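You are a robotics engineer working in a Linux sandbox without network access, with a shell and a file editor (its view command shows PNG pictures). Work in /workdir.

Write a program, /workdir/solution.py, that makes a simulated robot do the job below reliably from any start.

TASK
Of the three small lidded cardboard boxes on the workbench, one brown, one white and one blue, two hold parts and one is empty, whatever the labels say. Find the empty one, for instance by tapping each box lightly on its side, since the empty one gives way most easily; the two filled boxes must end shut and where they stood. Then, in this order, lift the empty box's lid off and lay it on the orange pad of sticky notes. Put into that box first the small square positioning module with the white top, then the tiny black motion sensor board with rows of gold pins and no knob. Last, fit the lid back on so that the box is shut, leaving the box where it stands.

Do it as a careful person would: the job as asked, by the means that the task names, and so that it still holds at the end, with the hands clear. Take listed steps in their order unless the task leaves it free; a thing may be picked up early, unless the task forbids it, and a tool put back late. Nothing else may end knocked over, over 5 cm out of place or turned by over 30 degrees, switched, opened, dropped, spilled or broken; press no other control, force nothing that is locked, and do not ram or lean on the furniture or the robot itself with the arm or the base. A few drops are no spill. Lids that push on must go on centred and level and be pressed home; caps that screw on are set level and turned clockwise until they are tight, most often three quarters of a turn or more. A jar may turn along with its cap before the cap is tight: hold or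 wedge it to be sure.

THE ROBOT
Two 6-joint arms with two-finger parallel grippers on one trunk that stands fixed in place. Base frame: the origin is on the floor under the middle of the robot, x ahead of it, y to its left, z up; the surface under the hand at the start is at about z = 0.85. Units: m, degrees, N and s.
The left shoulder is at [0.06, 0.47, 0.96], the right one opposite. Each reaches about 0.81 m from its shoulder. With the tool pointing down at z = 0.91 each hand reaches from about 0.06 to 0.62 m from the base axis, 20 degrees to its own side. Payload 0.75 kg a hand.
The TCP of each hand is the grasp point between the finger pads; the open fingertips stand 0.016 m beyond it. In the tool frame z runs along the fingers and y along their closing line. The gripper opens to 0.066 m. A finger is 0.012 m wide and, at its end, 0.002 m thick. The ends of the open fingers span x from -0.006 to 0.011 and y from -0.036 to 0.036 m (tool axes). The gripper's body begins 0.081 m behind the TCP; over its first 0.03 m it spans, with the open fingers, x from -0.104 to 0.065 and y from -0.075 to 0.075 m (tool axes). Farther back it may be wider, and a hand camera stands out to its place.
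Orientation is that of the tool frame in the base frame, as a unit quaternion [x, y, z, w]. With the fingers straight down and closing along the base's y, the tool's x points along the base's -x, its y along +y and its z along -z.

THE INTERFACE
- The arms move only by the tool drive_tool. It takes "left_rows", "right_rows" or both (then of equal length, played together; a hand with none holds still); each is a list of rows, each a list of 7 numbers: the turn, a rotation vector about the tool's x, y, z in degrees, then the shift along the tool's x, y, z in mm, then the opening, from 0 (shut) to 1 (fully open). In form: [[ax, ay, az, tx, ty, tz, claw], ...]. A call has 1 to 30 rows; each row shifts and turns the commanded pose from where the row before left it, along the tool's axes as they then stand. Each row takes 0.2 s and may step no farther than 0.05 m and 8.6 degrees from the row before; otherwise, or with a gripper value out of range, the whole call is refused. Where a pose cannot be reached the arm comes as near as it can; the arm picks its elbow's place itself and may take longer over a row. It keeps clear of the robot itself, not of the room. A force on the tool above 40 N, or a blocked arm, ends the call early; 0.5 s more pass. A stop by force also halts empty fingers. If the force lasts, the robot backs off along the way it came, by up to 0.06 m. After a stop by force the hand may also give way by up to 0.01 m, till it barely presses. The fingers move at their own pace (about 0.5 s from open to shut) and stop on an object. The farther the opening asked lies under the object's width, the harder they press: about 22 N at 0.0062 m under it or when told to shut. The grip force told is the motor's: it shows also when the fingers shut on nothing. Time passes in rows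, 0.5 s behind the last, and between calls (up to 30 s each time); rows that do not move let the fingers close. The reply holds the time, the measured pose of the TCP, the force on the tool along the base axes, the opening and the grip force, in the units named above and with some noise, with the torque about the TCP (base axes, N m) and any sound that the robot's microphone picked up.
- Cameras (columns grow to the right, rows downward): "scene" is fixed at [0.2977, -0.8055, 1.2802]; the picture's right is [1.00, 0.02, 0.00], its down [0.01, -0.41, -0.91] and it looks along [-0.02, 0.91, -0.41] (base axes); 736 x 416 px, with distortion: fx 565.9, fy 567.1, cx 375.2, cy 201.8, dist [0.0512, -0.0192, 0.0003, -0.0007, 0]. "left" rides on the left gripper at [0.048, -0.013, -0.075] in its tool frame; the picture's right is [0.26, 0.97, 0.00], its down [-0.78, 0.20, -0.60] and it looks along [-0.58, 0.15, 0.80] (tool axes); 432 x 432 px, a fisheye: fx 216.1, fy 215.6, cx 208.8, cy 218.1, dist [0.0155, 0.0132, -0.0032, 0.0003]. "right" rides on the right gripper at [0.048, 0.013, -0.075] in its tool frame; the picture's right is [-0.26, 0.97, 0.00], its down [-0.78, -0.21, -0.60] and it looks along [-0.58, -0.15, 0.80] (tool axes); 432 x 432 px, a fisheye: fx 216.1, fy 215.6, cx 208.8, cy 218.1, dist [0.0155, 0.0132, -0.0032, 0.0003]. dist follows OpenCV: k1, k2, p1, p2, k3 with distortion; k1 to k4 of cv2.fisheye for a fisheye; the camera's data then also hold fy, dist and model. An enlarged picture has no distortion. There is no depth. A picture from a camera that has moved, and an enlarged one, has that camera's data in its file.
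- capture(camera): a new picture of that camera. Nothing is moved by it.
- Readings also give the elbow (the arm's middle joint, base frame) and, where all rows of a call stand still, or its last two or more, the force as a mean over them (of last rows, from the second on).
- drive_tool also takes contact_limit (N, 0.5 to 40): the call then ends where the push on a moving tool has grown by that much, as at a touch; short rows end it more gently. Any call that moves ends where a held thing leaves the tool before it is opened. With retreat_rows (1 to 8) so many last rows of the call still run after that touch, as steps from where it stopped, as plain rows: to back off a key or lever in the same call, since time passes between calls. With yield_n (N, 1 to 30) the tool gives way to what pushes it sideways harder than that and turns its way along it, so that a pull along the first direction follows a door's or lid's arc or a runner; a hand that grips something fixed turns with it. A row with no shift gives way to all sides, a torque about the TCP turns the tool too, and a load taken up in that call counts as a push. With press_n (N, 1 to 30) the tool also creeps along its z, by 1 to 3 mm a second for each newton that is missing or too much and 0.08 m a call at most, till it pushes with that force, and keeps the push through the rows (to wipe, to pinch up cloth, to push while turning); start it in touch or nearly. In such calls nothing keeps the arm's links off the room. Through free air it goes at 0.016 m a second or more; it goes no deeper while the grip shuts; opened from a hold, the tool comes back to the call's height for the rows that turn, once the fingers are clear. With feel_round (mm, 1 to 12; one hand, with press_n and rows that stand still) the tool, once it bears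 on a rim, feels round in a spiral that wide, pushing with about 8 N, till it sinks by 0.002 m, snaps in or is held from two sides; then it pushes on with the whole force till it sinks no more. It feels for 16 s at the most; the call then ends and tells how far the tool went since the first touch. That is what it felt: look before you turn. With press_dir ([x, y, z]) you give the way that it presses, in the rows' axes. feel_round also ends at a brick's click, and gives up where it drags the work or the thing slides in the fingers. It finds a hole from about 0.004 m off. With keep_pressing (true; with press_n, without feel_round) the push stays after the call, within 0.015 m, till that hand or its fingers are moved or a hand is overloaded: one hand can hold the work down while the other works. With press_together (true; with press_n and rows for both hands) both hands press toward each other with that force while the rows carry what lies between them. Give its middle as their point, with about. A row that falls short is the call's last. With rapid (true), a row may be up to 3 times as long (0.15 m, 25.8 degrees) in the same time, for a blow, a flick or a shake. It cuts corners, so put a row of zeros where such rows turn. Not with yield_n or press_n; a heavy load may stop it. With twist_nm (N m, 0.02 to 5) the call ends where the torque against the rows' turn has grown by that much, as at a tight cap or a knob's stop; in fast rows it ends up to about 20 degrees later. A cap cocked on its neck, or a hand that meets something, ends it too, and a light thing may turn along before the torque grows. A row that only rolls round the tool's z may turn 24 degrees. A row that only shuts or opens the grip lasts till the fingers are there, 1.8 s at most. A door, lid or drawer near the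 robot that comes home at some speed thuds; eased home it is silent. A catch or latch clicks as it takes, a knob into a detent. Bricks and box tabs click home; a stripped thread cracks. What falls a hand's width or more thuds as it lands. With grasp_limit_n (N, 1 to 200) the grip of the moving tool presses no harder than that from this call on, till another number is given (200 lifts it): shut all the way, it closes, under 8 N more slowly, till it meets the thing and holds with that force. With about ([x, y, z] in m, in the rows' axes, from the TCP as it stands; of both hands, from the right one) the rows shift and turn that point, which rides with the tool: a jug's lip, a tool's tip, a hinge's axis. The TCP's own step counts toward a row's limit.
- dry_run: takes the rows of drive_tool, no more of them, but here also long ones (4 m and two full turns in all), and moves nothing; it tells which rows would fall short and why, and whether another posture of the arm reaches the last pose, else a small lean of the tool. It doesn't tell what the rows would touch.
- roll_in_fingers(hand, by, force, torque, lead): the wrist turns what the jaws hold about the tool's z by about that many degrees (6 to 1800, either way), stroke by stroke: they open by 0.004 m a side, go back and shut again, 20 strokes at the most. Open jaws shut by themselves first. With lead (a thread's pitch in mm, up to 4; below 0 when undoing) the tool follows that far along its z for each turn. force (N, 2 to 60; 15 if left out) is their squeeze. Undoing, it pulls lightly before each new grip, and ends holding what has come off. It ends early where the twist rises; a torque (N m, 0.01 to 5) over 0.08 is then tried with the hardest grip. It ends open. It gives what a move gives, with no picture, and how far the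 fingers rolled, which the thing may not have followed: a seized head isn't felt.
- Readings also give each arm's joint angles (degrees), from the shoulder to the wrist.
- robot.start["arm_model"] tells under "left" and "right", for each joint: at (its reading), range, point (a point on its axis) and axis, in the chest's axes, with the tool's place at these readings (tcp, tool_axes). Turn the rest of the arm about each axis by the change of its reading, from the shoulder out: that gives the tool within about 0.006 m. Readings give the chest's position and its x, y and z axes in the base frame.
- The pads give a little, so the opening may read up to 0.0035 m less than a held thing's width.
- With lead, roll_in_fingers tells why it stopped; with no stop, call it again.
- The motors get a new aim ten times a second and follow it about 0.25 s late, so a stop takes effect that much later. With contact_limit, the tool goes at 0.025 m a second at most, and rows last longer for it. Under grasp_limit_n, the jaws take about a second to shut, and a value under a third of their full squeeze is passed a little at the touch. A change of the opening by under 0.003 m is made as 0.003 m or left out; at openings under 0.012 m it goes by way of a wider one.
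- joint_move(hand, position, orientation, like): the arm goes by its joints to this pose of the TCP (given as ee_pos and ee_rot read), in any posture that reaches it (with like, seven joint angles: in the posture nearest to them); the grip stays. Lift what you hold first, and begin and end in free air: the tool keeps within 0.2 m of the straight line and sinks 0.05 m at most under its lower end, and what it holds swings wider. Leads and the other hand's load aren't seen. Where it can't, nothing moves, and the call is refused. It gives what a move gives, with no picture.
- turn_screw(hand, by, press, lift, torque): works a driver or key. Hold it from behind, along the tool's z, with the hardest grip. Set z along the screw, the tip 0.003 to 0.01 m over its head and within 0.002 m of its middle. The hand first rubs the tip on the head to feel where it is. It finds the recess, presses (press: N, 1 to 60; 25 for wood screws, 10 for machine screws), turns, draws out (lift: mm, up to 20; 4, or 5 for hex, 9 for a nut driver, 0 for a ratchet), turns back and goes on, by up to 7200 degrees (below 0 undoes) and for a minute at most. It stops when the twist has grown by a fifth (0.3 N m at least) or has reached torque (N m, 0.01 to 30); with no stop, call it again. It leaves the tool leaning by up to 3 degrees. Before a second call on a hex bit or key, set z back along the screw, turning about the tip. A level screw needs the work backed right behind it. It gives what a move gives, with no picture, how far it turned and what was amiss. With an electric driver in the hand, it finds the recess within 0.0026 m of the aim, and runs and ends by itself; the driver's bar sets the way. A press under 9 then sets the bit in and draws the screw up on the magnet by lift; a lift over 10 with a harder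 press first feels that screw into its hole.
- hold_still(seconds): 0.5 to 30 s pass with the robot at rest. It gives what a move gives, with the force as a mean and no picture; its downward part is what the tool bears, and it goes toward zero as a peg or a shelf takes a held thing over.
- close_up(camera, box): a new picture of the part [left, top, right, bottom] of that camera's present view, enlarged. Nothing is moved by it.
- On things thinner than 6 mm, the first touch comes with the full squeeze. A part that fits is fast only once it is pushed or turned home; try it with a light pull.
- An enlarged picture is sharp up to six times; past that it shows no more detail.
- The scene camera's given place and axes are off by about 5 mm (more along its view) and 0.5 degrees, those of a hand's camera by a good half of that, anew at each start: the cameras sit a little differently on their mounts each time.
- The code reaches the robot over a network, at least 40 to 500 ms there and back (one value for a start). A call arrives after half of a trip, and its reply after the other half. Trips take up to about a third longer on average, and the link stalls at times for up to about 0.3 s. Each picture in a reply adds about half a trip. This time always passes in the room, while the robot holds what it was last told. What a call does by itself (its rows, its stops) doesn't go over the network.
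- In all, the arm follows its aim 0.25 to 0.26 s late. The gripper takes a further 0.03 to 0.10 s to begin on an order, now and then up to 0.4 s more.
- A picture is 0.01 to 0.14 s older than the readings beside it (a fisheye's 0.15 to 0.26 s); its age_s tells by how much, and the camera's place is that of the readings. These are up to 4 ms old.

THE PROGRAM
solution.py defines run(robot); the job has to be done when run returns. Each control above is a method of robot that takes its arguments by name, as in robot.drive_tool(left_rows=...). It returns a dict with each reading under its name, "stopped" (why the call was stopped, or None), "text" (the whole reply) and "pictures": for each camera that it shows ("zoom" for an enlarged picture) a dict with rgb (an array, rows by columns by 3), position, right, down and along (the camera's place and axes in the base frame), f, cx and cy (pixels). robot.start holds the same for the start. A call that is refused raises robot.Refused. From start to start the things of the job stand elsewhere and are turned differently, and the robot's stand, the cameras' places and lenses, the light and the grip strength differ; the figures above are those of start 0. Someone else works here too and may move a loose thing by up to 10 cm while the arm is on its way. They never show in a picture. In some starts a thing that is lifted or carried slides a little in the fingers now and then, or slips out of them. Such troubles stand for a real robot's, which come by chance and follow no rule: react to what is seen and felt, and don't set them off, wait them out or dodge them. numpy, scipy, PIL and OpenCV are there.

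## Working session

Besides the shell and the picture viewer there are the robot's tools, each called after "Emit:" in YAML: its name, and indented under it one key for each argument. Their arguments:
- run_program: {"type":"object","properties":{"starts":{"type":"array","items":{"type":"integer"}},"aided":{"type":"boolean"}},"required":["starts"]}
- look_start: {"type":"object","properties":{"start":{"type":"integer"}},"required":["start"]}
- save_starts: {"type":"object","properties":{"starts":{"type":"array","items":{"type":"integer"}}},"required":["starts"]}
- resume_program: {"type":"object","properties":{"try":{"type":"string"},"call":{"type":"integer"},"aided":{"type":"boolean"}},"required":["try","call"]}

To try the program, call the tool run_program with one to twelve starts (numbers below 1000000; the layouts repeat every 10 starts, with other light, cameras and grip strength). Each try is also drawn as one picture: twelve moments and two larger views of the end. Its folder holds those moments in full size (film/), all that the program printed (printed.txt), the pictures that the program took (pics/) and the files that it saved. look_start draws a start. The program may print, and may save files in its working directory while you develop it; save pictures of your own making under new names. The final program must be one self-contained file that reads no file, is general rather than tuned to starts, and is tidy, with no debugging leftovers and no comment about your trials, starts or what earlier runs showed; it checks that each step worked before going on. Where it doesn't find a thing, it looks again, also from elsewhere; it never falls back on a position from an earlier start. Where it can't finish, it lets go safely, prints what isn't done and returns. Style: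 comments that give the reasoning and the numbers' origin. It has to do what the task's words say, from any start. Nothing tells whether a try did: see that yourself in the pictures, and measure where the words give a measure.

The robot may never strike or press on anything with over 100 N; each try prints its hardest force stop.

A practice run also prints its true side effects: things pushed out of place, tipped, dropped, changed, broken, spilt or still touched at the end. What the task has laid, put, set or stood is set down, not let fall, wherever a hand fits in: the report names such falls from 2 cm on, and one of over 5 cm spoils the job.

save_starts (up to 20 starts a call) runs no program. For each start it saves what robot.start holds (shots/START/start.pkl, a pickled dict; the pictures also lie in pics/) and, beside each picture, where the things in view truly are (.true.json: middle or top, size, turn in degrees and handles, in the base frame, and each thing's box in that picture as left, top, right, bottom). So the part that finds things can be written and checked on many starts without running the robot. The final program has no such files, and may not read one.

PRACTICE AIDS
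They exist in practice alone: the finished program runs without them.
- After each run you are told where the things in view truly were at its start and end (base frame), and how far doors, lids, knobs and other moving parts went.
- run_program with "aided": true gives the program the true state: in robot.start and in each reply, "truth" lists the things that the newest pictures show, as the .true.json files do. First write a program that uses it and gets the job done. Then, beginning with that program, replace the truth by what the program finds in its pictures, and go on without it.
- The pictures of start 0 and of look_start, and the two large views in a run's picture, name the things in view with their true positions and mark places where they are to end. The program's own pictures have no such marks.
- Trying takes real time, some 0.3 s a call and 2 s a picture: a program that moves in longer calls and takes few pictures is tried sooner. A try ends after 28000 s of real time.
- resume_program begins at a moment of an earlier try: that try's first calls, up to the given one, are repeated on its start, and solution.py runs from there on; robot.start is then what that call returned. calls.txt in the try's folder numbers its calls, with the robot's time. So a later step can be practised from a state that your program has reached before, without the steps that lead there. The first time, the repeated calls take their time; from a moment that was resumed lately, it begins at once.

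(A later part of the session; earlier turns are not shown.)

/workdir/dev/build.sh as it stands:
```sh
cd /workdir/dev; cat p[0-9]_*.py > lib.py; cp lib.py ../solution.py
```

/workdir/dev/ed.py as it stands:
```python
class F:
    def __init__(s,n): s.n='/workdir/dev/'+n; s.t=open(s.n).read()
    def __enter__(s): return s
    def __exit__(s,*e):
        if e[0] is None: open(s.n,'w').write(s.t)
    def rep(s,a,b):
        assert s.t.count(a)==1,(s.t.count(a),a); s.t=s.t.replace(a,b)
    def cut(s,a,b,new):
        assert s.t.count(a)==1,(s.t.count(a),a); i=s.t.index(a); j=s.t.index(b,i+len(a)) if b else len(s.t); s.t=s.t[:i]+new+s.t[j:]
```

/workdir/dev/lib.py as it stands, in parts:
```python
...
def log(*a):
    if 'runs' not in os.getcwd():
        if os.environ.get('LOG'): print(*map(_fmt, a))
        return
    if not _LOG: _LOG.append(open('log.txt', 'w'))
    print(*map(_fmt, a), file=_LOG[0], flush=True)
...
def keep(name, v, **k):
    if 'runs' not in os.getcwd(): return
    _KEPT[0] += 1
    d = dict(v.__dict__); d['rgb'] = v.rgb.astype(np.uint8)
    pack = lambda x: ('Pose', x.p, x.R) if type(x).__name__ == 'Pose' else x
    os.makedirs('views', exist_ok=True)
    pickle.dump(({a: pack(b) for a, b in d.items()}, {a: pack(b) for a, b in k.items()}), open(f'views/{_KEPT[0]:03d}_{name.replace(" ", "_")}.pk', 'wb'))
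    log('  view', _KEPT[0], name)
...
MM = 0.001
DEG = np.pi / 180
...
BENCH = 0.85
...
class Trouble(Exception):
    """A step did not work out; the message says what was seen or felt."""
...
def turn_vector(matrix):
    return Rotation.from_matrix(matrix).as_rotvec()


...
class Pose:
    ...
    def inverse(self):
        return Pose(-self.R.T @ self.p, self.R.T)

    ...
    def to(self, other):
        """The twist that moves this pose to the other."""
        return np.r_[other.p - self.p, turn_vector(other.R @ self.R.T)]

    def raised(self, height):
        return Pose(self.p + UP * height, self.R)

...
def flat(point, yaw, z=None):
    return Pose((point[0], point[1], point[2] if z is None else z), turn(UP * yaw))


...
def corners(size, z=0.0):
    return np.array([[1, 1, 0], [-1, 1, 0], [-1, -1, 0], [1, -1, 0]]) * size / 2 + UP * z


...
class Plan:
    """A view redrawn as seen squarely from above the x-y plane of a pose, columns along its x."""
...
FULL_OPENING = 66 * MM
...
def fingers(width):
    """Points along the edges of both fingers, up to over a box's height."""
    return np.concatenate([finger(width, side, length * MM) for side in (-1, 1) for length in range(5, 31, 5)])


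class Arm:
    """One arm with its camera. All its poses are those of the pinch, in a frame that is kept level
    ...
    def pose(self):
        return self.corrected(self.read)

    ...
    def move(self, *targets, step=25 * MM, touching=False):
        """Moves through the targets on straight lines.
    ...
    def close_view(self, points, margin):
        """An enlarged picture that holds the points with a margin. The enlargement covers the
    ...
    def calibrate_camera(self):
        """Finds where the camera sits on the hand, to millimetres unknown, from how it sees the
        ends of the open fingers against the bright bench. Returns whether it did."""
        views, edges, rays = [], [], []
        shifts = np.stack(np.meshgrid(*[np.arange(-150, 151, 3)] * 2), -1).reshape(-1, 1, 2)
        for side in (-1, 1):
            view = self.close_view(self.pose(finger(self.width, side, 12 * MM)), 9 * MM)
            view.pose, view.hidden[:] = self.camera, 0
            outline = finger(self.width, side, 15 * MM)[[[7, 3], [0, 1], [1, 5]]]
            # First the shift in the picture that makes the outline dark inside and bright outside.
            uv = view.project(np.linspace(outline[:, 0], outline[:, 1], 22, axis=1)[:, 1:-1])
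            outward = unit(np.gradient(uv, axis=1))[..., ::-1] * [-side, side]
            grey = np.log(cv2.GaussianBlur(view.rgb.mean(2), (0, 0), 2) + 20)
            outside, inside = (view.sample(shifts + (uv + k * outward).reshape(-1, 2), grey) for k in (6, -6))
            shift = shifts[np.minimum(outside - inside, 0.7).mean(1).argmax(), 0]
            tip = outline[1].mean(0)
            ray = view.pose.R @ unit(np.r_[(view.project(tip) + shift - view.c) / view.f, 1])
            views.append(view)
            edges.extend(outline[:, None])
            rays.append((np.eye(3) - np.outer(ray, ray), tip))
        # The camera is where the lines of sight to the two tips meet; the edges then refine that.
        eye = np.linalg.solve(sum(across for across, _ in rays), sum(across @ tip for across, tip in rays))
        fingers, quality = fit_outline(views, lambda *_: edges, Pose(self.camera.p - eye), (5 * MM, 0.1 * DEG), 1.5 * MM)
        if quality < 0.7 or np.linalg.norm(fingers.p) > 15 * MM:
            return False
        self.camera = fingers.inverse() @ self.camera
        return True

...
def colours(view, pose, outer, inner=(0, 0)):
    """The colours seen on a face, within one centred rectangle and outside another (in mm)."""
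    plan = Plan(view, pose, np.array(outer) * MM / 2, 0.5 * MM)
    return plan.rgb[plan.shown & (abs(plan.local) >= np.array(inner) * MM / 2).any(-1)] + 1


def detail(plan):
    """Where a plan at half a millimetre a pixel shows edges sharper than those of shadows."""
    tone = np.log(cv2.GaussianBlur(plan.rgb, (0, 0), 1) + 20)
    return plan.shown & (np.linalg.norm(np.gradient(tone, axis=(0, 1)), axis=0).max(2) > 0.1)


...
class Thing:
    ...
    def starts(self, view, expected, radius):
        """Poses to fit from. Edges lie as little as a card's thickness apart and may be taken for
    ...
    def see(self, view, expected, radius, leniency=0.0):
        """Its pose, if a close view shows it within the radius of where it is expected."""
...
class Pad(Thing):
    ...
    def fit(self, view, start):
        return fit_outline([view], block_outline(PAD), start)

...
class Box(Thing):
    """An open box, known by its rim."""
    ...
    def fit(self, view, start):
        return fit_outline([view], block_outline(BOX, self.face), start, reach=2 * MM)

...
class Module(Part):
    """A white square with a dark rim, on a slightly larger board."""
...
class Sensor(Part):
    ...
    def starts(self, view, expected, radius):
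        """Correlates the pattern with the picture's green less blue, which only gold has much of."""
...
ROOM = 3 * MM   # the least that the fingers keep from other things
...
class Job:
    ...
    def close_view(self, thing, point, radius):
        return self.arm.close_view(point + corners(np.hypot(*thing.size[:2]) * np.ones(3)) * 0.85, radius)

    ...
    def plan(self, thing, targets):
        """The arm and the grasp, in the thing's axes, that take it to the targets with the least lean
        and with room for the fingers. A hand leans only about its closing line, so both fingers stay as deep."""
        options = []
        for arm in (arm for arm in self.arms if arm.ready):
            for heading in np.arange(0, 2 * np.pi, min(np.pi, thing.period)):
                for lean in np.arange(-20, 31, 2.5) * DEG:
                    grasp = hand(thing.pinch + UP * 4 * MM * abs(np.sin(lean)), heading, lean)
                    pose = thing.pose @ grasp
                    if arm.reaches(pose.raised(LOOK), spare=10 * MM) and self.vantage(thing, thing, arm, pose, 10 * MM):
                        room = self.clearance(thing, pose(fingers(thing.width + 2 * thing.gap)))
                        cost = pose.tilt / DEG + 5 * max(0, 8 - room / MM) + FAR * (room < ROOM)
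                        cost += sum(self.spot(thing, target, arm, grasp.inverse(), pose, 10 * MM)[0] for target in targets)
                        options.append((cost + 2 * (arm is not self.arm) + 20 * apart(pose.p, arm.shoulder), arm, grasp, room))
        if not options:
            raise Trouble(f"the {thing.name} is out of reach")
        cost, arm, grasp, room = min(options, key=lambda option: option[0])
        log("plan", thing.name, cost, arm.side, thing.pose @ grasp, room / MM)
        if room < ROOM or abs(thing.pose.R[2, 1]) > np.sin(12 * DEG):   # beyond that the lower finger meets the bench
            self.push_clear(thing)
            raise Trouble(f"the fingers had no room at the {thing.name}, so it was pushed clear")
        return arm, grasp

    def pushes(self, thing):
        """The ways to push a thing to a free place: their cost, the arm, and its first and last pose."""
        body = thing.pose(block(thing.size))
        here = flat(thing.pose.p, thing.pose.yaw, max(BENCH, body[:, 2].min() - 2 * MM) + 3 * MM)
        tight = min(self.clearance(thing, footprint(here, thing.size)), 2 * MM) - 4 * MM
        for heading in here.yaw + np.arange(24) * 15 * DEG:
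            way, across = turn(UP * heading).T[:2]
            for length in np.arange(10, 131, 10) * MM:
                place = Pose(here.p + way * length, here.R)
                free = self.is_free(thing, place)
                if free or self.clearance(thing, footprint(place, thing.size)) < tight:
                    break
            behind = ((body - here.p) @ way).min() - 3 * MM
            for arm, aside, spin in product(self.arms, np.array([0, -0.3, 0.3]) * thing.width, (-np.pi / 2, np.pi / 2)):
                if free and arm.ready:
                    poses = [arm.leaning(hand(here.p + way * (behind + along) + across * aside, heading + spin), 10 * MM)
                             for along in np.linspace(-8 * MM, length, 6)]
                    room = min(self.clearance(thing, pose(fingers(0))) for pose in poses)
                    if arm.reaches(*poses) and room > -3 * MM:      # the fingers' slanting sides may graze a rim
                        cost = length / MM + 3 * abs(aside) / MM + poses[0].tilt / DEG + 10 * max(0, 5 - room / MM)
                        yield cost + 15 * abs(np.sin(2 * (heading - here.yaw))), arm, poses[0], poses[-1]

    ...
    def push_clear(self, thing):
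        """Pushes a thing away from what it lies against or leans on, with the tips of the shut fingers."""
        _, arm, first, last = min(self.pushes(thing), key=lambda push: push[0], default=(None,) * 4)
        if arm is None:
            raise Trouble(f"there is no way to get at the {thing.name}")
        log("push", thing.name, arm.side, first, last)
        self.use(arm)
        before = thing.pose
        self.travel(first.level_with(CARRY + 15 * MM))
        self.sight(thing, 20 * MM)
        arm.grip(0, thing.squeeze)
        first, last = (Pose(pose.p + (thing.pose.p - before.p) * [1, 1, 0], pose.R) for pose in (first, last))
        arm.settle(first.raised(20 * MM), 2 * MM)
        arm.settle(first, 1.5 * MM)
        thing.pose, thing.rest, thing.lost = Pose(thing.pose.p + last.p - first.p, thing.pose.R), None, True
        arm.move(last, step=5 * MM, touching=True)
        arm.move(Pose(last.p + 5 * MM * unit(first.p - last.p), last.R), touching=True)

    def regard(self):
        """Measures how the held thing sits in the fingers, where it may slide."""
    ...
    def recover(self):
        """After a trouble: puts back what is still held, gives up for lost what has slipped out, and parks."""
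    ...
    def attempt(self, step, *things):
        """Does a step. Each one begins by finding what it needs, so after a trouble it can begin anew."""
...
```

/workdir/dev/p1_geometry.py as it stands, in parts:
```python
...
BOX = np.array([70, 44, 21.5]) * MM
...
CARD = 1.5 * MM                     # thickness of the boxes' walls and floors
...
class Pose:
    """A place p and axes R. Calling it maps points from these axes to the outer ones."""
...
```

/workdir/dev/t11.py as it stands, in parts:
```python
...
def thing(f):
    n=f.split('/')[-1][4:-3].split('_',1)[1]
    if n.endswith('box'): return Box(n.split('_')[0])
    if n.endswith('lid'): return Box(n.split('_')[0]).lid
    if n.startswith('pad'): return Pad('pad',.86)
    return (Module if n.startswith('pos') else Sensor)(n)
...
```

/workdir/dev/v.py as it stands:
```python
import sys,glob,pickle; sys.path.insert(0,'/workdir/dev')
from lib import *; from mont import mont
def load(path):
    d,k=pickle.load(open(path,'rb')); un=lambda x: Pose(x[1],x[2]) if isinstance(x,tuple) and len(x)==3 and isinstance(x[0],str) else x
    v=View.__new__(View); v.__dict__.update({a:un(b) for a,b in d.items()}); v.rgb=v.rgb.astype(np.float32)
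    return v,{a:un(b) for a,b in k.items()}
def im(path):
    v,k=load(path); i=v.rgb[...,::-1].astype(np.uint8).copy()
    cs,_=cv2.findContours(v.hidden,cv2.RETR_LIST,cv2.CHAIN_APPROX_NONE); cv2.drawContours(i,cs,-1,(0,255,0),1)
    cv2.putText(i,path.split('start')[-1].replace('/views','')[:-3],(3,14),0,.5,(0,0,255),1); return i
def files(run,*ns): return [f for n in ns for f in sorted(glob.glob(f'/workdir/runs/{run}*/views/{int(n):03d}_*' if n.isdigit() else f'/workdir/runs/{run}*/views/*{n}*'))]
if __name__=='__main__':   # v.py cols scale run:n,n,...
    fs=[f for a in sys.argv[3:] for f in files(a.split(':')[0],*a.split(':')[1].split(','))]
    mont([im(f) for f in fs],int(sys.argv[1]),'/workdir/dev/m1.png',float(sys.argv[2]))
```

```bash
cd /workdir/dev; cat > x.py <<'EOF'
from ed import F
with F('p5_job.py') as f:
    f.rep("np.arange(-20, 31, 2.5)","np.arange(-25, 36, 2.5)")
    f.cut('''        if room < ROOM or abs''','    def pushes','''        # Sloping sideways by over 12 degrees, it has the lower finger meet the bench.
        if (room < ROOM or abs(thing.pose.R[2, 1]) > np.sin(12 * DEG)) and self.push_clear(thing):
            raise Trouble(f"the fingers had no room at the {thing.name}, so it was pushed clear")
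        if room < -ROOM:
            raise Trouble(f"there is no way to get at the {thing.name}")
        return arm, grasp

''')
    f.rep('''with the tips of the shut fingers."""''','''with the tips of the shut fingers.
        Returns whether there was a way to."""''')
    f.rep('''            raise Trouble(f"there is no way to get at the {thing.name}")
        log("push"''','''            return False
        log("push"''')
    f.rep('''last.R), touching=True)
''','''last.R), touching=True)
        return True
''')
EOF
python3 x.py; sh build.sh; cat > e_drop.py <<'EOF'

RNG = np.random.default_rng(int(os.getcwd().split('start')[-1]) + 1000 * int(os.getcwd().split('/')[-1][:3]))
S = dict(count=None, budget=0)
_take, _send = Job.take, Arm.send
def take(self, thing, *targets):
    _take(self, thing, *targets)
    S['count'] = int(RNG.integers(0, 26)) if S['budget'] else None
def send(self, aims, **options):
    job = S['job']
    if S['count'] is None or not job.held or options:
        return _send(self, aims, **options)
    if len(aims) <= S['count'] or len(aims) > 27:
        S['count'] = max(0, S['count'] - len(aims))
        return _send(self, aims, **options)
    n, S['count'] = S['count'], None
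    S['budget'] -= 1
    rows = []
    for k, aim in enumerate((aims + aims[-1:] * 3)[:n + 3]):
        step = self.aim.inverse() @ aim
        rows.append(np.r_[turn_vector(step.R) / DEG, step.p / MM, 0 if k < n else min(1, (self.width + 6 * MM) / FULL_OPENING)].tolist())
        self.aim = aim
    self.take(self.robot.drive_tool(**{self.side + "_rows": rows}))
    if self.reply["stopped"]: self.aim = self.read
    log("DROP", job.held.name, self.pose)
    keep("dropped", self.close_view(flat(self.pose.p, 0, BENCH)(corners(np.array([.12, .12, 0]))), 0))
    self.move(self.pose.raised(8 * MM))
    raise Trouble("test drop")
Job.take, Arm.send = take, send

def run(robot):
    job = S['job'] = Job(robot)
    job.attempt(job.survey)
    box = job.boxes[0]
    for step, things in ((job.open_if_empty, (box,)), (job.put_in, (job.parts[0], box)), (job.put_in, (job.parts[1], box)), (job.shut, (box,))):
        S['budget'], missing = 2, 0
        for count in range(10):
            try:
                log("STEP", step.__name__, *[thing.name for thing in things], job.arm.reply["clock"])
                if count: job.recover()
                step(*things)
                break
            except Trouble as trouble:
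                log("TROUBLE", trouble)
                missing += 'not found' in str(trouble) or 'no way' in str(trouble) or 'reach' in str(trouble)
                if missing: 
                    print("FAILED", step.__name__, things[0].name, trouble); job.recover(); break
        else:
            print("FAILED after 10", step.__name__, things[0].name); job.recover()
    job.recover()
EOF
cat lib.py e_drop.py > ../solution.py
```

```text
(no output)
```

Emit:
run_program:
  starts: [3,6,8,5]

```text
start 3: the program ran to its end; ended at 811 s after 393 calls; force stops 0; side effects: none; picture: runs/031_start3/film.png
truly, at the start (base frame, m): box lid middle [0.38, 0.044, 0.869], turned -90.0 degrees; sticky notes middle [0.256, -0.132, 0.855], turned -22.0 degrees; positioning module middle [0.328, 0.102, 0.853], turned 42.0 degrees; parts box middle [0.38, 0.044, 0.861], turned -90.0 degrees; motion sensor board middle [0.392, -0.116, 0.856], turned -65.0 degrees; box lid middle [0.25, 0.044, 0.869], turned -90.0 degrees; parts box middle [0.25, 0.044, 0.861], turned -90.0 degrees; box lid middle [0.28, 0.204, 0.869], turned -90.0 degrees; parts box middle [0.28, 0.204, 0.861], turned -90.0 degrees; black lead middle [0.499, -0.083, 0.864]; red lead middle [0.503, 0.095, 0.865]; encoder knob middle [0.509, -0.031, 0.875], turned to 0.0 degrees (shut 0.0, open 360.0); rotary encoder middle [0.513, -0.031, 0.859], turned -87.0 degrees; display module middle [0.513, 0.016, 0.854], turned -88.0 degrees; protective film middle [0.513, 0.012, 0.86], turned -88.0 degrees; charger board middle [0.516, -0.01, 0.854], turned -89.0 degrees
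truly, at the end (base frame, m): box lid middle [0.38, 0.045, 0.869], turned -90.0 degrees; sticky notes middle [0.256, -0.132, 0.855], turned -22.0 degrees; positioning module middle [0.382, 0.053, 0.855], turned 0.0 degrees; parts box middle [0.381, 0.045, 0.861], turned -90.0 degrees; motion sensor board middle [0.388, 0.039, 0.861], turned -22.0 degrees; box lid middle [0.28, 0.204, 0.869], turned -90.0 degrees; parts box middle [0.28, 0.204, 0.861], turned -90.0 degrees; probe lead middle [0.542, 0.474, 0.857]; brass tip cleaner middle [0.56, -0.56, 0.863], turned -90.0 degrees; soldering iron middle [0.629, -0.475, 0.891], turned 0.0 degrees; iron cord middle [0.552, -0.632, 0.857]; probe lead middle [0.61, 0.445, 0.86]; solder spool middle [0.57, -0.655, 0.888], turned to -0.0 degrees (shut 0.0, open 360.0); solder reel stand middle [0.57, -0.655, 0.874], turned -90.0 degrees; test probe middle [0.615, 0.315, 0.857], turned -90.0 degrees; header board middle [0.63, -0.345, 0.858], turned -90.0 degrees
truly, parts that move: encoder knob turns from 0 (shut) to 360 (open) degrees: 0 at the start, 0 to 0 on the way, 0 at the end; servo tester switch turns from -12 (shut) to 12 (open) degrees: -12 at the start, -12 to -12 on the way, -12 at the end; servo tester dial turns from -90 (shut) to 90 (open) degrees: 0 at the start, 0 to 0 on the way, 0 at the end; solder spool turns from 0 (shut) to 360 (open) degrees: -0 at the start, -0 to -0 on the way, -0 at the end; plus contact spring slides from 0 (shut) to 2 (open) mm: -0 at the start, -0 to -0 on the way, -0 at the end; meter dial turns from -60 (shut) to 60 (open) degrees: -60 at the start, -60 to -60 on the way, -60 at the end
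The white box is empty.

start 6: the program ran to its end; ended at 1076 s after 522 calls; force stops 0; side effects: none; picture: runs/031_start6/film.png
truly, at the start (base frame, m): 
truly, at the end (base frame, m): box lid middle [0.38, 0.19, 0.869], turned 90.0 degrees; sticky notes middle [0.305, 0.008, 0.855], turned -172.0 degrees; positioning module middle [0.381, 0.18, 0.855], turned -89.0 degrees; parts box middle [0.381, 0.19, 0.861], turned -90.0 degrees; motion sensor board middle [0.382, 0.175, 0.86], turned 1.0 degrees; box lid middle [0.28, 0.351, 0.869], turned -90.0 degrees; parts box middle [0.28, 0.351, 0.861], turned -90.0 degrees; box lid middle [0.25, 0.191, 0.869], turned -90.0 degrees; parts box middle [0.25, 0.191, 0.861], turned -90.0 degrees; probe lead middle [0.542, 0.474, 0.857]; brass tip cleaner middle [0.56, -0.56, 0.863], turned -90.0 degrees; soldering iron middle [0.629, -0.475, 0.891], turned 0.0 degrees; solder wire middle [0.538, -0.652, 0.876]; probe lead middle [0.61, 0.445, 0.86]; iron cord middle [0.551, -0.632, 0.857]; solder spool middle [0.57, -0.655, 0.888], turned to -0.0 degrees (shut 0.0, open 360.0)
truly, parts that move: solder spool turns from 0 (shut) to 360 (open) degrees: -0 at the start, -0 to -0 on the way, -0 at the end; meter dial turns from -60 (shut) to 60 (open) degrees: -60 at the start, -60 to -60 on the way, -60 at the end; encoder knob turns from 0 (shut) to 360 (open) degrees: 0 at the start, 0 to 0 on the way, 0 at the end; servo tester switch turns from -12 (shut) to 12 (open) degrees: -12 at the start, -12 to -12 on the way, -12 at the end; servo tester dial turns from -90 (shut) to 90 (open) degrees: 0 at the start, 0 to 0 on the way, 0 at the end; hot plate switch turns from -12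 (shut) to 12 (open) degrees: -12 at the start, -12 to -12 on the way, -12 at the end
The white box is empty.
FAILED put_in motion sensor board not found: motion sensor board

start 8: the program ran to its end; ended at 590 s after 302 calls; force stops 0; side effects: none; picture: runs/031_start8/film.png
truly, at the start (base frame, m): box lid middle [0.38, 0.195, 0.869], turned -90.0 degrees; sticky notes middle [0.293, 0.091, 0.855], turned -40.0 degrees; positioning module middle [0.418, 0.274, 0.853], turned 63.0 degrees; parts box middle [0.38, 0.195, 0.861], turned -90.0 degrees; motion sensor board middle [0.433, 0.158, 0.856], turned -56.0 degrees; box lid middle [0.28, 0.355, 0.869], turned -90.0 degrees; brass tip cleaner middle [0.56, -0.56, 0.863], turned -90.0 degrees; parts box middle [0.28, 0.355, 0.861], turned -90.0 degrees; soldering iron middle [0.629, -0.475, 0.891], turned 0.0 degrees; box lid middle [0.25, 0.195, 0.869], turned -90.0 degrees; solder wire middle [0.538, -0.652, 0.876]; iron cord middle [0.552, -0.632, 0.857]; parts box middle [0.25, 0.195, 0.861], turned -90.0 degrees; solder spool middle [0.57, -0.655, 0.888], turned to -0.0 degrees (shut 0.0, open 360.0); solder reel stand middle [0.57, -0.655, 0.874], turned -90.0 degrees; header board middle [0.63, -0.345, 0.858], turned -90.0 degrees
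truly, at the end (base frame, m): box lid middle [0.384, 0.193, 0.869], turned -90.0 degrees; sticky notes middle [0.293, 0.091, 0.855], turned -40.0 degrees; positioning module middle [0.381, 0.214, 0.855], turned -179.0 degrees; parts box middle [0.384, 0.193, 0.861], turned -90.0 degrees; box lid middle [0.28, 0.355, 0.869], turned -90.0 degrees; parts box middle [0.28, 0.355, 0.861], turned -90.0 degrees; box lid middle [0.25, 0.195, 0.869], turned -90.0 degrees; parts box middle [0.25, 0.195, 0.861], turned -90.0 degrees; probe lead middle [0.542, 0.474, 0.857]; brass tip cleaner middle [0.56, -0.56, 0.863], turned -90.0 degrees; solder wire middle [0.538, -0.652, 0.876]; soldering iron middle [0.629, -0.475, 0.891], turned 0.0 degrees; iron cord middle [0.552, -0.632, 0.857]; probe lead middle [0.61, 0.445, 0.86]; solder spool middle [0.57, -0.655, 0.888], turned to -0.0 degrees (shut 0.0, open 360.0); solder reel stand middle [0.57, -0.655, 0.874], turned -90.0 degrees
truly, parts that move: solder spool turns from 0 (shut) to 360 (open) degrees: -0 at the start, -0 to -0 on the way, -0 at the end; encoder knob turns from 0 (shut) to 360 (open) degrees: 0 at the start, 0 to 0 on the way, 0 at the end; servo tester switch turns from -12 (shut) to 12 (open) degrees: -12 at the start, -12 to -12 on the way, -12 at the end; servo tester dial turns from -90 (shut) to 90 (open) degrees: 0 at the start, 0 to 0 on the way, 0 at the end; minus contact spring slides from 0 (shut) to 2 (open) mm: -0 at the start, -0 to -0 on the way, -0 at the end
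The white box is empty.

start 5: the program ran to its end; ended at 1532 s after 741 calls; force stops 0; side effects: none; picture: runs/031_start5/film.png
truly, at the start (base frame, m): 
truly, at the end (base frame, m): box lid middle [0.38, -0.053, 0.869], turned -90.0 degrees; sticky notes middle [0.239, -0.156, 0.855], turned -21.0 degrees; positioning module middle [0.411, -0.125, 0.853], turned 86.0 degrees; parts box middle [0.381, -0.053, 0.861], turned -90.0 degrees; motion sensor board middle [0.379, -0.039, 0.858], turned -90.0 degrees; probe lead middle [0.542, 0.524, 0.857]; brass tip cleaner middle [0.56, -0.51, 0.863], turned -90.0 degrees; solder wire middle [0.538, -0.602, 0.876]; iron cord middle [0.552, -0.582, 0.857]; solder spool middle [0.57, -0.605, 0.888], turned to -0.0 degrees (shut 0.0, open 360.0); soldering iron middle [0.629, -0.425, 0.891], turned 0.0 degrees; solder reel stand middle [0.57, -0.605, 0.874], turned -90.0 degrees; box lid middle [0.28, 0.105, 0.869], turned -90.0 degrees; test probe middle [0.615, 0.365, 0.857], turned -90.0 degrees; parts box middle [0.28, 0.105, 0.861], turned -90.0 degrees; red lead middle [0.503, 0.145, 0.865]
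truly, parts that move: servo tester switch turns from -12 (shut) to 12 (open) degrees: -12 at the start, -12 to -12 on the way, -12 at the end; encoder knob turns from 0 (shut) to 360 (open) degrees: 0 at the start, 0 to 0 on the way, 0 at the end; servo tester dial turns from -90 (shut) to 90 (open) degrees: 0 at the start, 0 to 0 on the way, 0 at the end; solder spool turns from 0 (shut) to 360 (open) degrees: -0 at the start, -0 to -0 on the way, -0 at the end; meter dial turns from -60 (shut) to 60 (open) degrees: -60 at the start, -60 to -60 on the way, -60 at the end; minus contact spring slides from 0 (shut) to 2 (open) mm: -0 at the start, -0 to -0 on the way, -0 at the end
The white box is empty.
FAILED after 10 put_in positioning module
```

```bash
cd /workdir; for s in 3 6 8 5; do echo == $s; grep -E '^(DROP|TROUBLE|push|  contents)' runs/031_start$s/log.txt | grep -v 'test drop' | sed -e 's/ yaw.*//' -e 's/positioning //; s/motion //; s/ board//' | cut -c1-90; done; cd dev; python3 v.py 8 0.42 031_start3:dropped 031_start6:dropped 031_start8:dropped 031_start5:dropped
```

```text
== 3
  contents white box 0.84 0.011 -0.04
DROP white lid <[ 292.6 -120.8  896.4]
DROP white lid <[ 255.2 -131.9  869.2]
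DROP module <[399.8  65.2 897.4]
  contents white box 0.97 0.022 1.58
TROUBLE the module is not where it was expected
DROP module <[339.2  50.3 901.9]
  contents white box 0.99 0.011 1.62
  contents white box 0.97 0.119 9.56
DROP sensor <[383.8  22.5 892.2]
  contents white box 0.91 0.230 -0.07
DROP white lid <[322.2  -1.2 898.4]
DROP white lid <[386.7  11.9 893.8]
== 6
  contents white box 0.86 0.000 0.00
DROP white lid <[411.9 117.9 896.6]
push white lid left <[435.1 196.4 853. ]
TROUBLE the fingers had no room at the white lid, so it was pushed clear
DROP white lid <[414.5  42.4 893.7]
DROP module <[333.4 181.4 898.4]
  contents white box 1.00 0.008 2.11
DROP module <[332.2 183.6 900.3]
  contents white box 1.00 0.005 1.41
  contents white box 1.00 0.130 -10.42
TROUBLE the sensor is not where it was expected
DROP sensor <[343.3 157.  899.9]
  contents white box 1.00 0.131 -10.03
DROP sensor <[377.  204.6 896.4]
  contents white box 1.00 0.136 -12.51
TROUBLE not found: sensor
DROP white lid <[358.  231.8 897.4]
push white lid left <[319.5 183.8 853. ]
TROUBLE the fingers had no room at the white lid, so it was pushed clear
DROP white lid <[321.5 230.5 895.6]
== 8
DROP white lid <[410.9 171.8 895.8]
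DROP white lid <[440.7 149.1 899.1]
  contents white box 0.86 0.007 -1.65
DROP module <[430.4 200.1 900.8]
  contents white box 1.00 0.014 1.25
DROP module <[343.5 195.4 899.9]
  contents white box 1.00 0.129 23.98
DROP sensor <[383.8 183.1 893.4]
  contents white box 1.00 0.270 6.34
DROP white lid <[427.3 147.3 896.1]
push white lid left <[353.5 167.1 853. ]
TROUBLE the left hand stays 17 mm off its aim
DROP white lid <[384.5 153.6 895.6]
== 5
  contents white box 0.68 0.045 -3.79
DROP white lid <[ 309.4 -142.6  896.5]
push white lid right <[ 278.9 -109.3  853.2]
TROUBLE the fingers had no room at the white lid, so it was pushed clear
push white lid right <[ 289.3 -113.2  853. ]
TROUBLE the fingers had no room at the white lid, so it was pushed clear
DROP white lid <[ 239.3 -157.3  870.7]
DROP module <[380.  -68.6 895.8]
  contents white box 1.00 0.017 -3.68
TROUBLE the module is not where it was expected
  contents white box 1.00 0.016 -3.60
TROUBLE the module is not where it was expected
  contents white box 1.00 0.016 -3.62
TROUBLE the module is not where it was expected
  contents white box 1.00 0.016 -3.69
push module right <[418.1 -40.1 859.9]
TROUBLE the fingers had no room at the module, so it was pushed clear
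  contents white box 1.00 0.019 -4.22
TROUBLE the module is not where it was expected
  contents white box 1.00 0.016 -3.65
push module right <[418.5 -40.3 859.9]
TROUBLE the fingers had no room at the module, so it was pushed clear
  contents white box 1.00 0.016 -3.71
TROUBLE the module is not where it was expected
  contents white box 1.00 0.016 -3.67
push module right <[418.8 -40.  858.3]
TROUBLE the fingers had no room at the module, so it was pushed clear
  contents white box 1.00 0.016 -3.80
push module right <[416.4 -44.2 853. ]
TROUBLE the fingers had no room at the module, so it was pushed clear
DROP sensor <[425.5 -63.8 900.1]
  contents white box 1.00 0.014 -3.50
push sensor right <[424.7 -87.7 853. ]
TROUBLE the fingers had no room at the sensor, so it was pushed clear
  contents white box 1.00 0.016 -3.76
DROP sensor <[416.5 -60.4 902.9]
  contents white box 1.00 0.017 -3.92
push sensor right <[418.4 -35.6 853. ]
TROUBLE the fingers had no room at the sensor, so it was pushed clear
  contents white box 1.00 0.017 -3.73
  contents white box 1.00 0.159 15.60
DROP white lid <[312.5 -18.9 895.6]
push white lid right <[312.  -69.4 853. ]
TROUBLE the fingers had no room at the white lid, so it was pushed clear
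DROP white lid <[ 379.6 -101.2  898.4]
```

View /workdir/dev/m1.png

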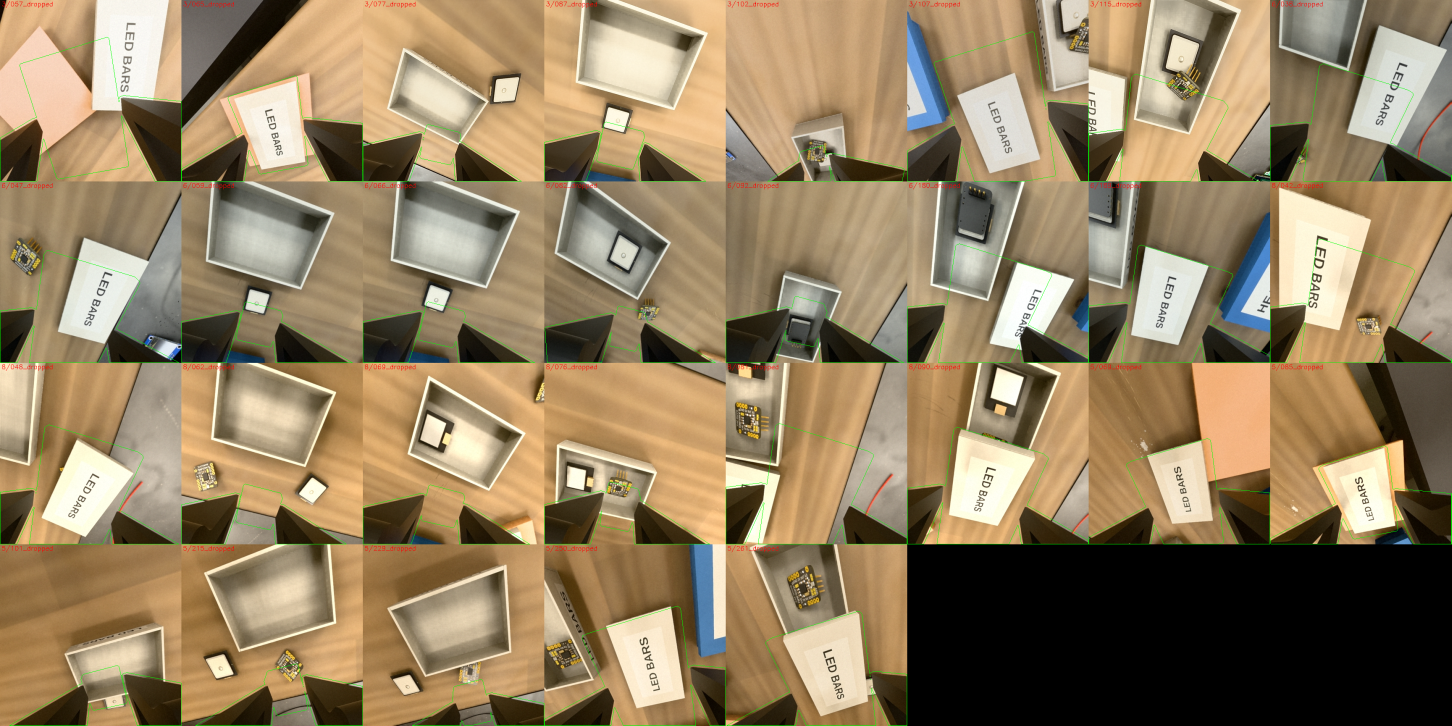

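```bash
cd /workdir; grep -v -e '^    ' -e guesses runs/031_start8/log.txt | grep -B14 'stays 17' | cut -c1-130;  grep -v -e '^    ' -e guesses -e miss runs/031_start5/log.txt | grep -A26 'DROP positioning' | cut -c1-130; grep -B2 -A1 'push white' runs/031_start5/log.txt | grep -v '^    ' | cut -c1-150
```

```text
TROUBLE test drop
STEP shut white box 423.20
  miss [-0.3 -0.3 -0.3] 0
  miss [-1.1  1.   1.6] 0
  view 82 wide
  view 83 scan white lid
  note white lid <[374.3 116.  864.5] yaw 82.0 tilt [12.2 -1.2]> left level [-3.7 -0.8] rise -1.31
plan white lid 22.52 left <[372.9 116.2 858.2] yaw 82.0 tilt [-12.2   1.2]> 25.87
push white lid left <[353.5 167.1 853. ] yaw 7.0 tilt [0. 0.]> <[363.   89.7 853. ] yaw 7.0 tilt [0. 0.]>
  miss [-0.2  0.6 -0.9] 0
  view 84 look white lid
  note white lid <[375.9 117.1 863.9] yaw 80.1 tilt [12. -2.]> left level [-3.7 -0.8] rise -1.31
  miss [-0.9  0.9 -1.2] 0
  miss [ -3.2   2.7 -16.9] 0
TROUBLE the left hand stays 17 mm off its aim
DROP positioning module <[380.  -68.6 895.8] yaw -179.3 tilt [0.4 0.1]>
  view 101 dropped
TROUBLE test drop
STEP put_in positioning module white box 475.60
  view 102 look white box
  note white box <[381.  -59.  872.1] yaw 90.9 tilt [-0.5 -0.1]> right level [-3.3 -1.1] rise -3.97
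  contents white box 1.00 0.017 -3.68
  view 103 wide
  view 104 scan positioning module
  note positioning module <[414.9 -70.6 851.3] yaw -1.2 tilt [ 0. -0.]> right level [-3.3 -1.1] rise -3.97
plan positioning module 26.46 right <[414.9 -70.6 847.1] yaw 178.8 tilt [-5.   0.1]> 4.02
  view 105 look positioning module
  note positioning module <[414.3 -69.4 855.5] yaw -1.6 tilt [0. 0.]> right level [-3.3 -1.1] rise -3.97
  view 106 look positioning module
  note positioning module None right level [-3.3 -1.1] rise -3.97
  view 107 wide
  view 108 scan positioning module
  note positioning module None right level [-3.3 -1.1] rise -3.97
  view 109 scan positioning module
  note positioning module None right level [-3.3 -1.1] rise -3.97
  view 110 scan positioning module
  note positioning module None right level [-3.3 -1.1] rise -3.97
  view 111 scan positioning module
  note positioning module None right level [-3.3 -1.1] rise -3.97
  view 112 scan positioning module
  note positioning module None right level [-3.3 -1.1] rise -3.97
TROUBLE the positioning module is not where it was expected
  note white lid <[ 313.1 -147.6  865.1] yaw 71.7 tilt [11.4 -3.7]> right level [-3.4 -1.1] rise -4.22
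plan white lid 20.82 right <[ 311.8 -147.2  858.7] yaw -108.3 tilt [-11.4   3.7]> 27.96
push white lid right <[ 278.9 -109.3  853.2] yaw -138.3 tilt [0. 0.]> <[ 304.2 -137.7  853.2] yaw -138.3 tilt [0. 0.]>
  miss [0.8 0.7 0.8] 0
--
  note white lid <[ 318.7 -154.   858.1] yaw 65.8 tilt [0.4 0.1]> right level [-3.4 -1.1] rise -4.22
plan white lid 160.80 right <[ 318.7 -154.   851.6] yaw -114.2 tilt [-0.4 -0.1]> -2.40
push white lid right <[ 289.3 -113.2  853. ] yaw 35.8 tilt [0. 0.]> <[ 311.5 -144.   853. ] yaw 35.8 tilt [0. 0.]>
  miss [-1.7 -1.1 -0.4] 0
--
  note white lid <[310.9 -21.3 860. ] yaw 91.3 tilt [0.7 0.9]> right level [-3.  -1.5] rise -4.20
plan white lid 170.05 right <[310.8 -21.4 853.5] yaw 91.3 tilt [-0.7 -0.9]> -3.71
push white lid right <[312.  -69.4 853. ] yaw 1.3 tilt [0. 0.]> <[311.1 -31.4 853. ] yaw 1.3 tilt [0. 0.]>
  miss [-0.   1.3 -2.1] 0
```

```bash
cd /workdir; grep -A7 'view 106 look' runs/031_start5/log.txt | cut -c1-120; grep -B3 -A1 'push positioning' runs/031_start5/log.txt | grep -v '^    ' | cut -c1-150 | head -8; cd dev; python3 v.py 4 0.6 031_start5:104,105,106 031_start8:84
```

```text
  view 106 look positioning module
    fit positioning module <[414.3 -69.1 855.9] yaw 89.0 tilt [0. 0.]> 0.80
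    fit positioning module <[414.3 -69.1 855.9] yaw -1.3 tilt [0. 0.]> 0.80
    fit positioning module <[414.3 -69.1 855.9] yaw -1.3 tilt [0. 0.]> 0.80
    fit positioning module <[410.9 -68.1 864.4] yaw 0.4 tilt [0. 0.]> 0.81
    fit positioning module <[414.3 -69.1 856. ] yaw -1.2 tilt [0. 0.]> 0.80
    fit positioning module <[414.3 -69.1 855.9] yaw -1.2 tilt [0. 0.]> 0.80
    fit positioning module <[414.3 -69.1 855.9] yaw -1.2 tilt [0. 0.]> 0.80
  note positioning module <[411.4 -62.1 864.9] yaw -0.1 tilt [0. 0.]> left level [2.5 1.2] rise -4.63
plan positioning module 135.57 right <[411.4 -62.1 860.4] yaw 179.9 tilt [-0. -0.]> 1.55
push positioning module right <[418.1 -40.1 859.9] yaw -0.1 tilt [1.3 1.5]> <[ 418.  -108.1  859.9] yaw -0.1 tilt [0. 0.]>
  miss [-0.5  0.2 -1. ] 0
--
  note positioning module <[411.9 -62.3 864.9] yaw -0.0 tilt [0. 0.]> left level [2.5 1.2] rise -4.63
plan positioning module 135.97 right <[411.9 -62.3 860.4] yaw 180.0 tilt [-0. -0.]> 1.47
push positioning module right <[418.5 -40.3 859.9] yaw -0.1 tilt [1.3 1.5]> <[ 418.4 -108.3  859.9] yaw -0.0 tilt [0. 0.]>
```

View /workdir/dev/m1.png

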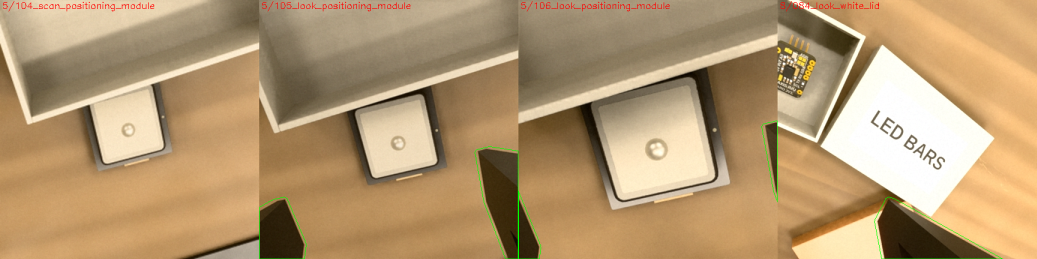

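```bash
cd /workdir/dev
cat > t17.py <<'EOF'
from v import *
m=Module('m'); rows=[]
fs=sorted(glob.glob('/workdir/runs/0[23][0-9]*/views/*positioning*')); fs=[f for f in fs if int(f.split('/')[3][:3])>=23]
for f in fs:
    v,k=load(f); e=k.get('expected') or Pose(k['point']); seen=[]
    for st in m.starts(v,e,.015):
        p,q=m.fit(v,st)
        if q>.6 and not any(abs(p.p-s).max()<.001 for s in seen):
            seen.append(p.p)
            top,ring,rim=(colours(v,p,*a) for a in (((15,15),(9,9)),((16.6,16.6),(15.6,15.6)),((19,19),(18.2,18.2))))
            if min(map(len,(top,ring,rim)))<20: continue
            rows.append((f.split('/')[3][:3]+f.split('start')[1].replace('/views','')[:12],q,p.p[2]*1000,np.median(rim)/np.percentile(top.mean(1),5),np.median(ring)/np.median(top),np.median(rim)/np.median(ring)))
        if q>.96: break
good=np.array([r[1:] for r in rows if r[1]>.96]); print(len(fs),len(good),np.percentile(good[:,2:],[0,5,50,95,100],axis=0).T.round(2).tolist())
for r in rows:
    if r[1]<=.96 and r[3]<.65: print(r[0],*[f'{x:.2f}' for x in r[1:]])
EOF
python3 t17.py | head -60
cat > t18.py <<'EOF'
from v import *
import re
for d in sorted(glob.glob('/workdir/runs/0[23]*')):
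    if int(d.split('/')[3][:3]) not in (25,31): continue
    L=open(d+'/log.txt').read().split('\n'); out=[]
    for i,l in enumerate(L):
        if l.startswith('  contents'):
            n=[x for x in L[:i] if x.startswith('  view')][-1].split()[1]
            v,k=load(glob.glob(f'{d}/views/{int(n):03d}_*')[0]); b=Box('white'); b.pose=b.see(v,k['expected'],.02)
            plan = Plan(v, b.pose.raised(CARD - BOX[2]), BOX[:2] / 2 - 2 * CARD, 0.5 * MM)
            eye = b.pose.inverse()(v.pose.p)
            at_rim = eye[:2] + (plan.local - eye[:2]) * eye[2] / (eye[2] + BOX[2] - CARD)
            seen = plan.shown & (abs(at_rim) < BOX[:2] / 2 - 2.5 * CARD).all(-1)
            g=plan.rgb.mean(2); ref=np.percentile(g[seen],70)
            out.append(f'{detail(plan)[seen].mean()*100:.0f}/{(g[seen]<.5*ref).mean()*100:.0f}/{(g[seen]<.4*ref).mean()*100:.0f}')
    print(d[-10:],*out)
EOF
python3 t18.py
```

```text
195 92 [[0.15, 0.17, 0.27, 0.72, 0.82], [0.72, 0.75, 0.86, 0.94, 0.95], [0.17, 0.18, 0.28, 0.68, 0.76]]
0315/104_scan_p 0.88 851.30 0.65 0.85 0.68
0315/104_scan_p 0.79 857.93 0.60 0.92 0.55
0315/105_look_p 0.90 858.87 0.53 0.77 0.50
0315/116_scan_p 0.83 851.10 0.55 0.80 0.63
0315/116_scan_p 0.79 859.66 0.59 0.92 0.53
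0315/117_look_p 0.90 861.55 0.51 0.66 0.53
0315/127_scan_p 0.77 857.77 0.60 0.92 0.55
0315/133_scan_p 0.95 856.13 0.56 0.75 0.64
0315/133_scan_p 0.86 848.34 0.32 0.86 0.33
0315/133_scan_p 0.90 866.46 0.46 0.91 0.42
0315/134_look_p 0.92 857.62 0.56 0.79 0.53
0315/144_scan_p 0.79 856.97 0.60 0.92 0.56
0315/150_scan_p 0.86 847.12 0.31 0.87 0.32
0315/150_scan_p 0.90 864.85 0.44 0.91 0.41
0315/150_scan_p 0.78 872.46 0.62 0.94 0.34
0315/155_scan_p 0.90 851.54 0.62 0.86 0.66
0315/155_scan_p 0.79 858.70 0.60 0.92 0.54
0315/156_look_p 0.86 859.18 0.52 0.75 0.49
0315/166_scan_p 0.78 857.10 0.60 0.92 0.56
0315/172_scan_p 0.89 847.02 0.31 0.87 0.32
0315/172_scan_p 0.90 864.90 0.44 0.91 0.41
0315/172_scan_p 0.75 872.35 0.65 0.94 0.35
0315/177_scan_p 0.89 852.05 0.61 0.85 0.64
0315/177_scan_p 0.78 860.00 0.60 0.92 0.54
0315/178_look_p 0.88 861.01 0.55 0.72 0.52
0315/188_scan_p 0.77 856.58 0.60 0.92 0.56
0315/194_scan_p 0.88 845.64 0.31 0.88 0.32
0315/194_scan_p 0.89 863.33 0.44 0.92 0.40
0315/198_scan_p 0.78 856.16 0.60 0.92 0.57
0315/204_scan_p 0.85 852.75 0.57 0.84 0.60
0315/204_scan_p 0.79 873.01 0.64 0.81 0.66
025_start0 0/3/1 13/12/8 23/9/5
025_start1 1/2/2 14/17/9 28/19/9
025_start3 1/4/2 12/17/10
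025_start5 2/10/4 15/16/10 27/20/13
025_start7 6/20/14 13/20/11 26/25/10
025_start9 1/8/4 13/18/10 26/18/11
031_start3 1/4/1 2/5/3 1/5/3 12/17/10 23/17/8
031_start5 5/20/8 2/9/4 2/9/5 2/9/4 2/9/5 2/9/4 2/10/5 2/9/4 2/9/5 2/9/4 1/9/4 2/9/4 2/9/4 2/9/5 16/15/7
031_start6 0/3/1 1/7/3 0/6/3 13/15/10 13/17/10 14/31/24
031_start8 1/1/0 1/9/4 13/17/12 26/18/12
```

```bash
cd /workdir/dev; sed -i 's/<.5\*ref/<.3*ref/; s/<.4\*ref/<.24*ref/' t18.py; python3 t18.py
```

```text
025_start0 0/0/0 13/6/4 23/3/2
025_start1 1/1/0 14/4/3 28/4/2
025_start3 1/0/0 12/4/2
025_start5 2/2/2 15/8/5 27/6/3
025_start7 6/7/4 13/5/3 26/4/2
025_start9 1/2/2 13/6/3 26/4/2
031_start3 1/0/0 2/1/0 1/1/0 12/4/1 23/4/2
031_start5 5/3/3 2/2/2 2/2/2 2/2/1 2/2/2 2/2/2 2/2/1 2/2/2 2/2/2 2/2/2 1/2/2 2/2/2 2/2/2 2/2/1 16/3/2
031_start6 0/0/0 1/2/1 0/1/1 13/6/4 13/6/4 14/9/5
031_start8 1/0/0 1/1/0 13/6/3 26/5/2
```

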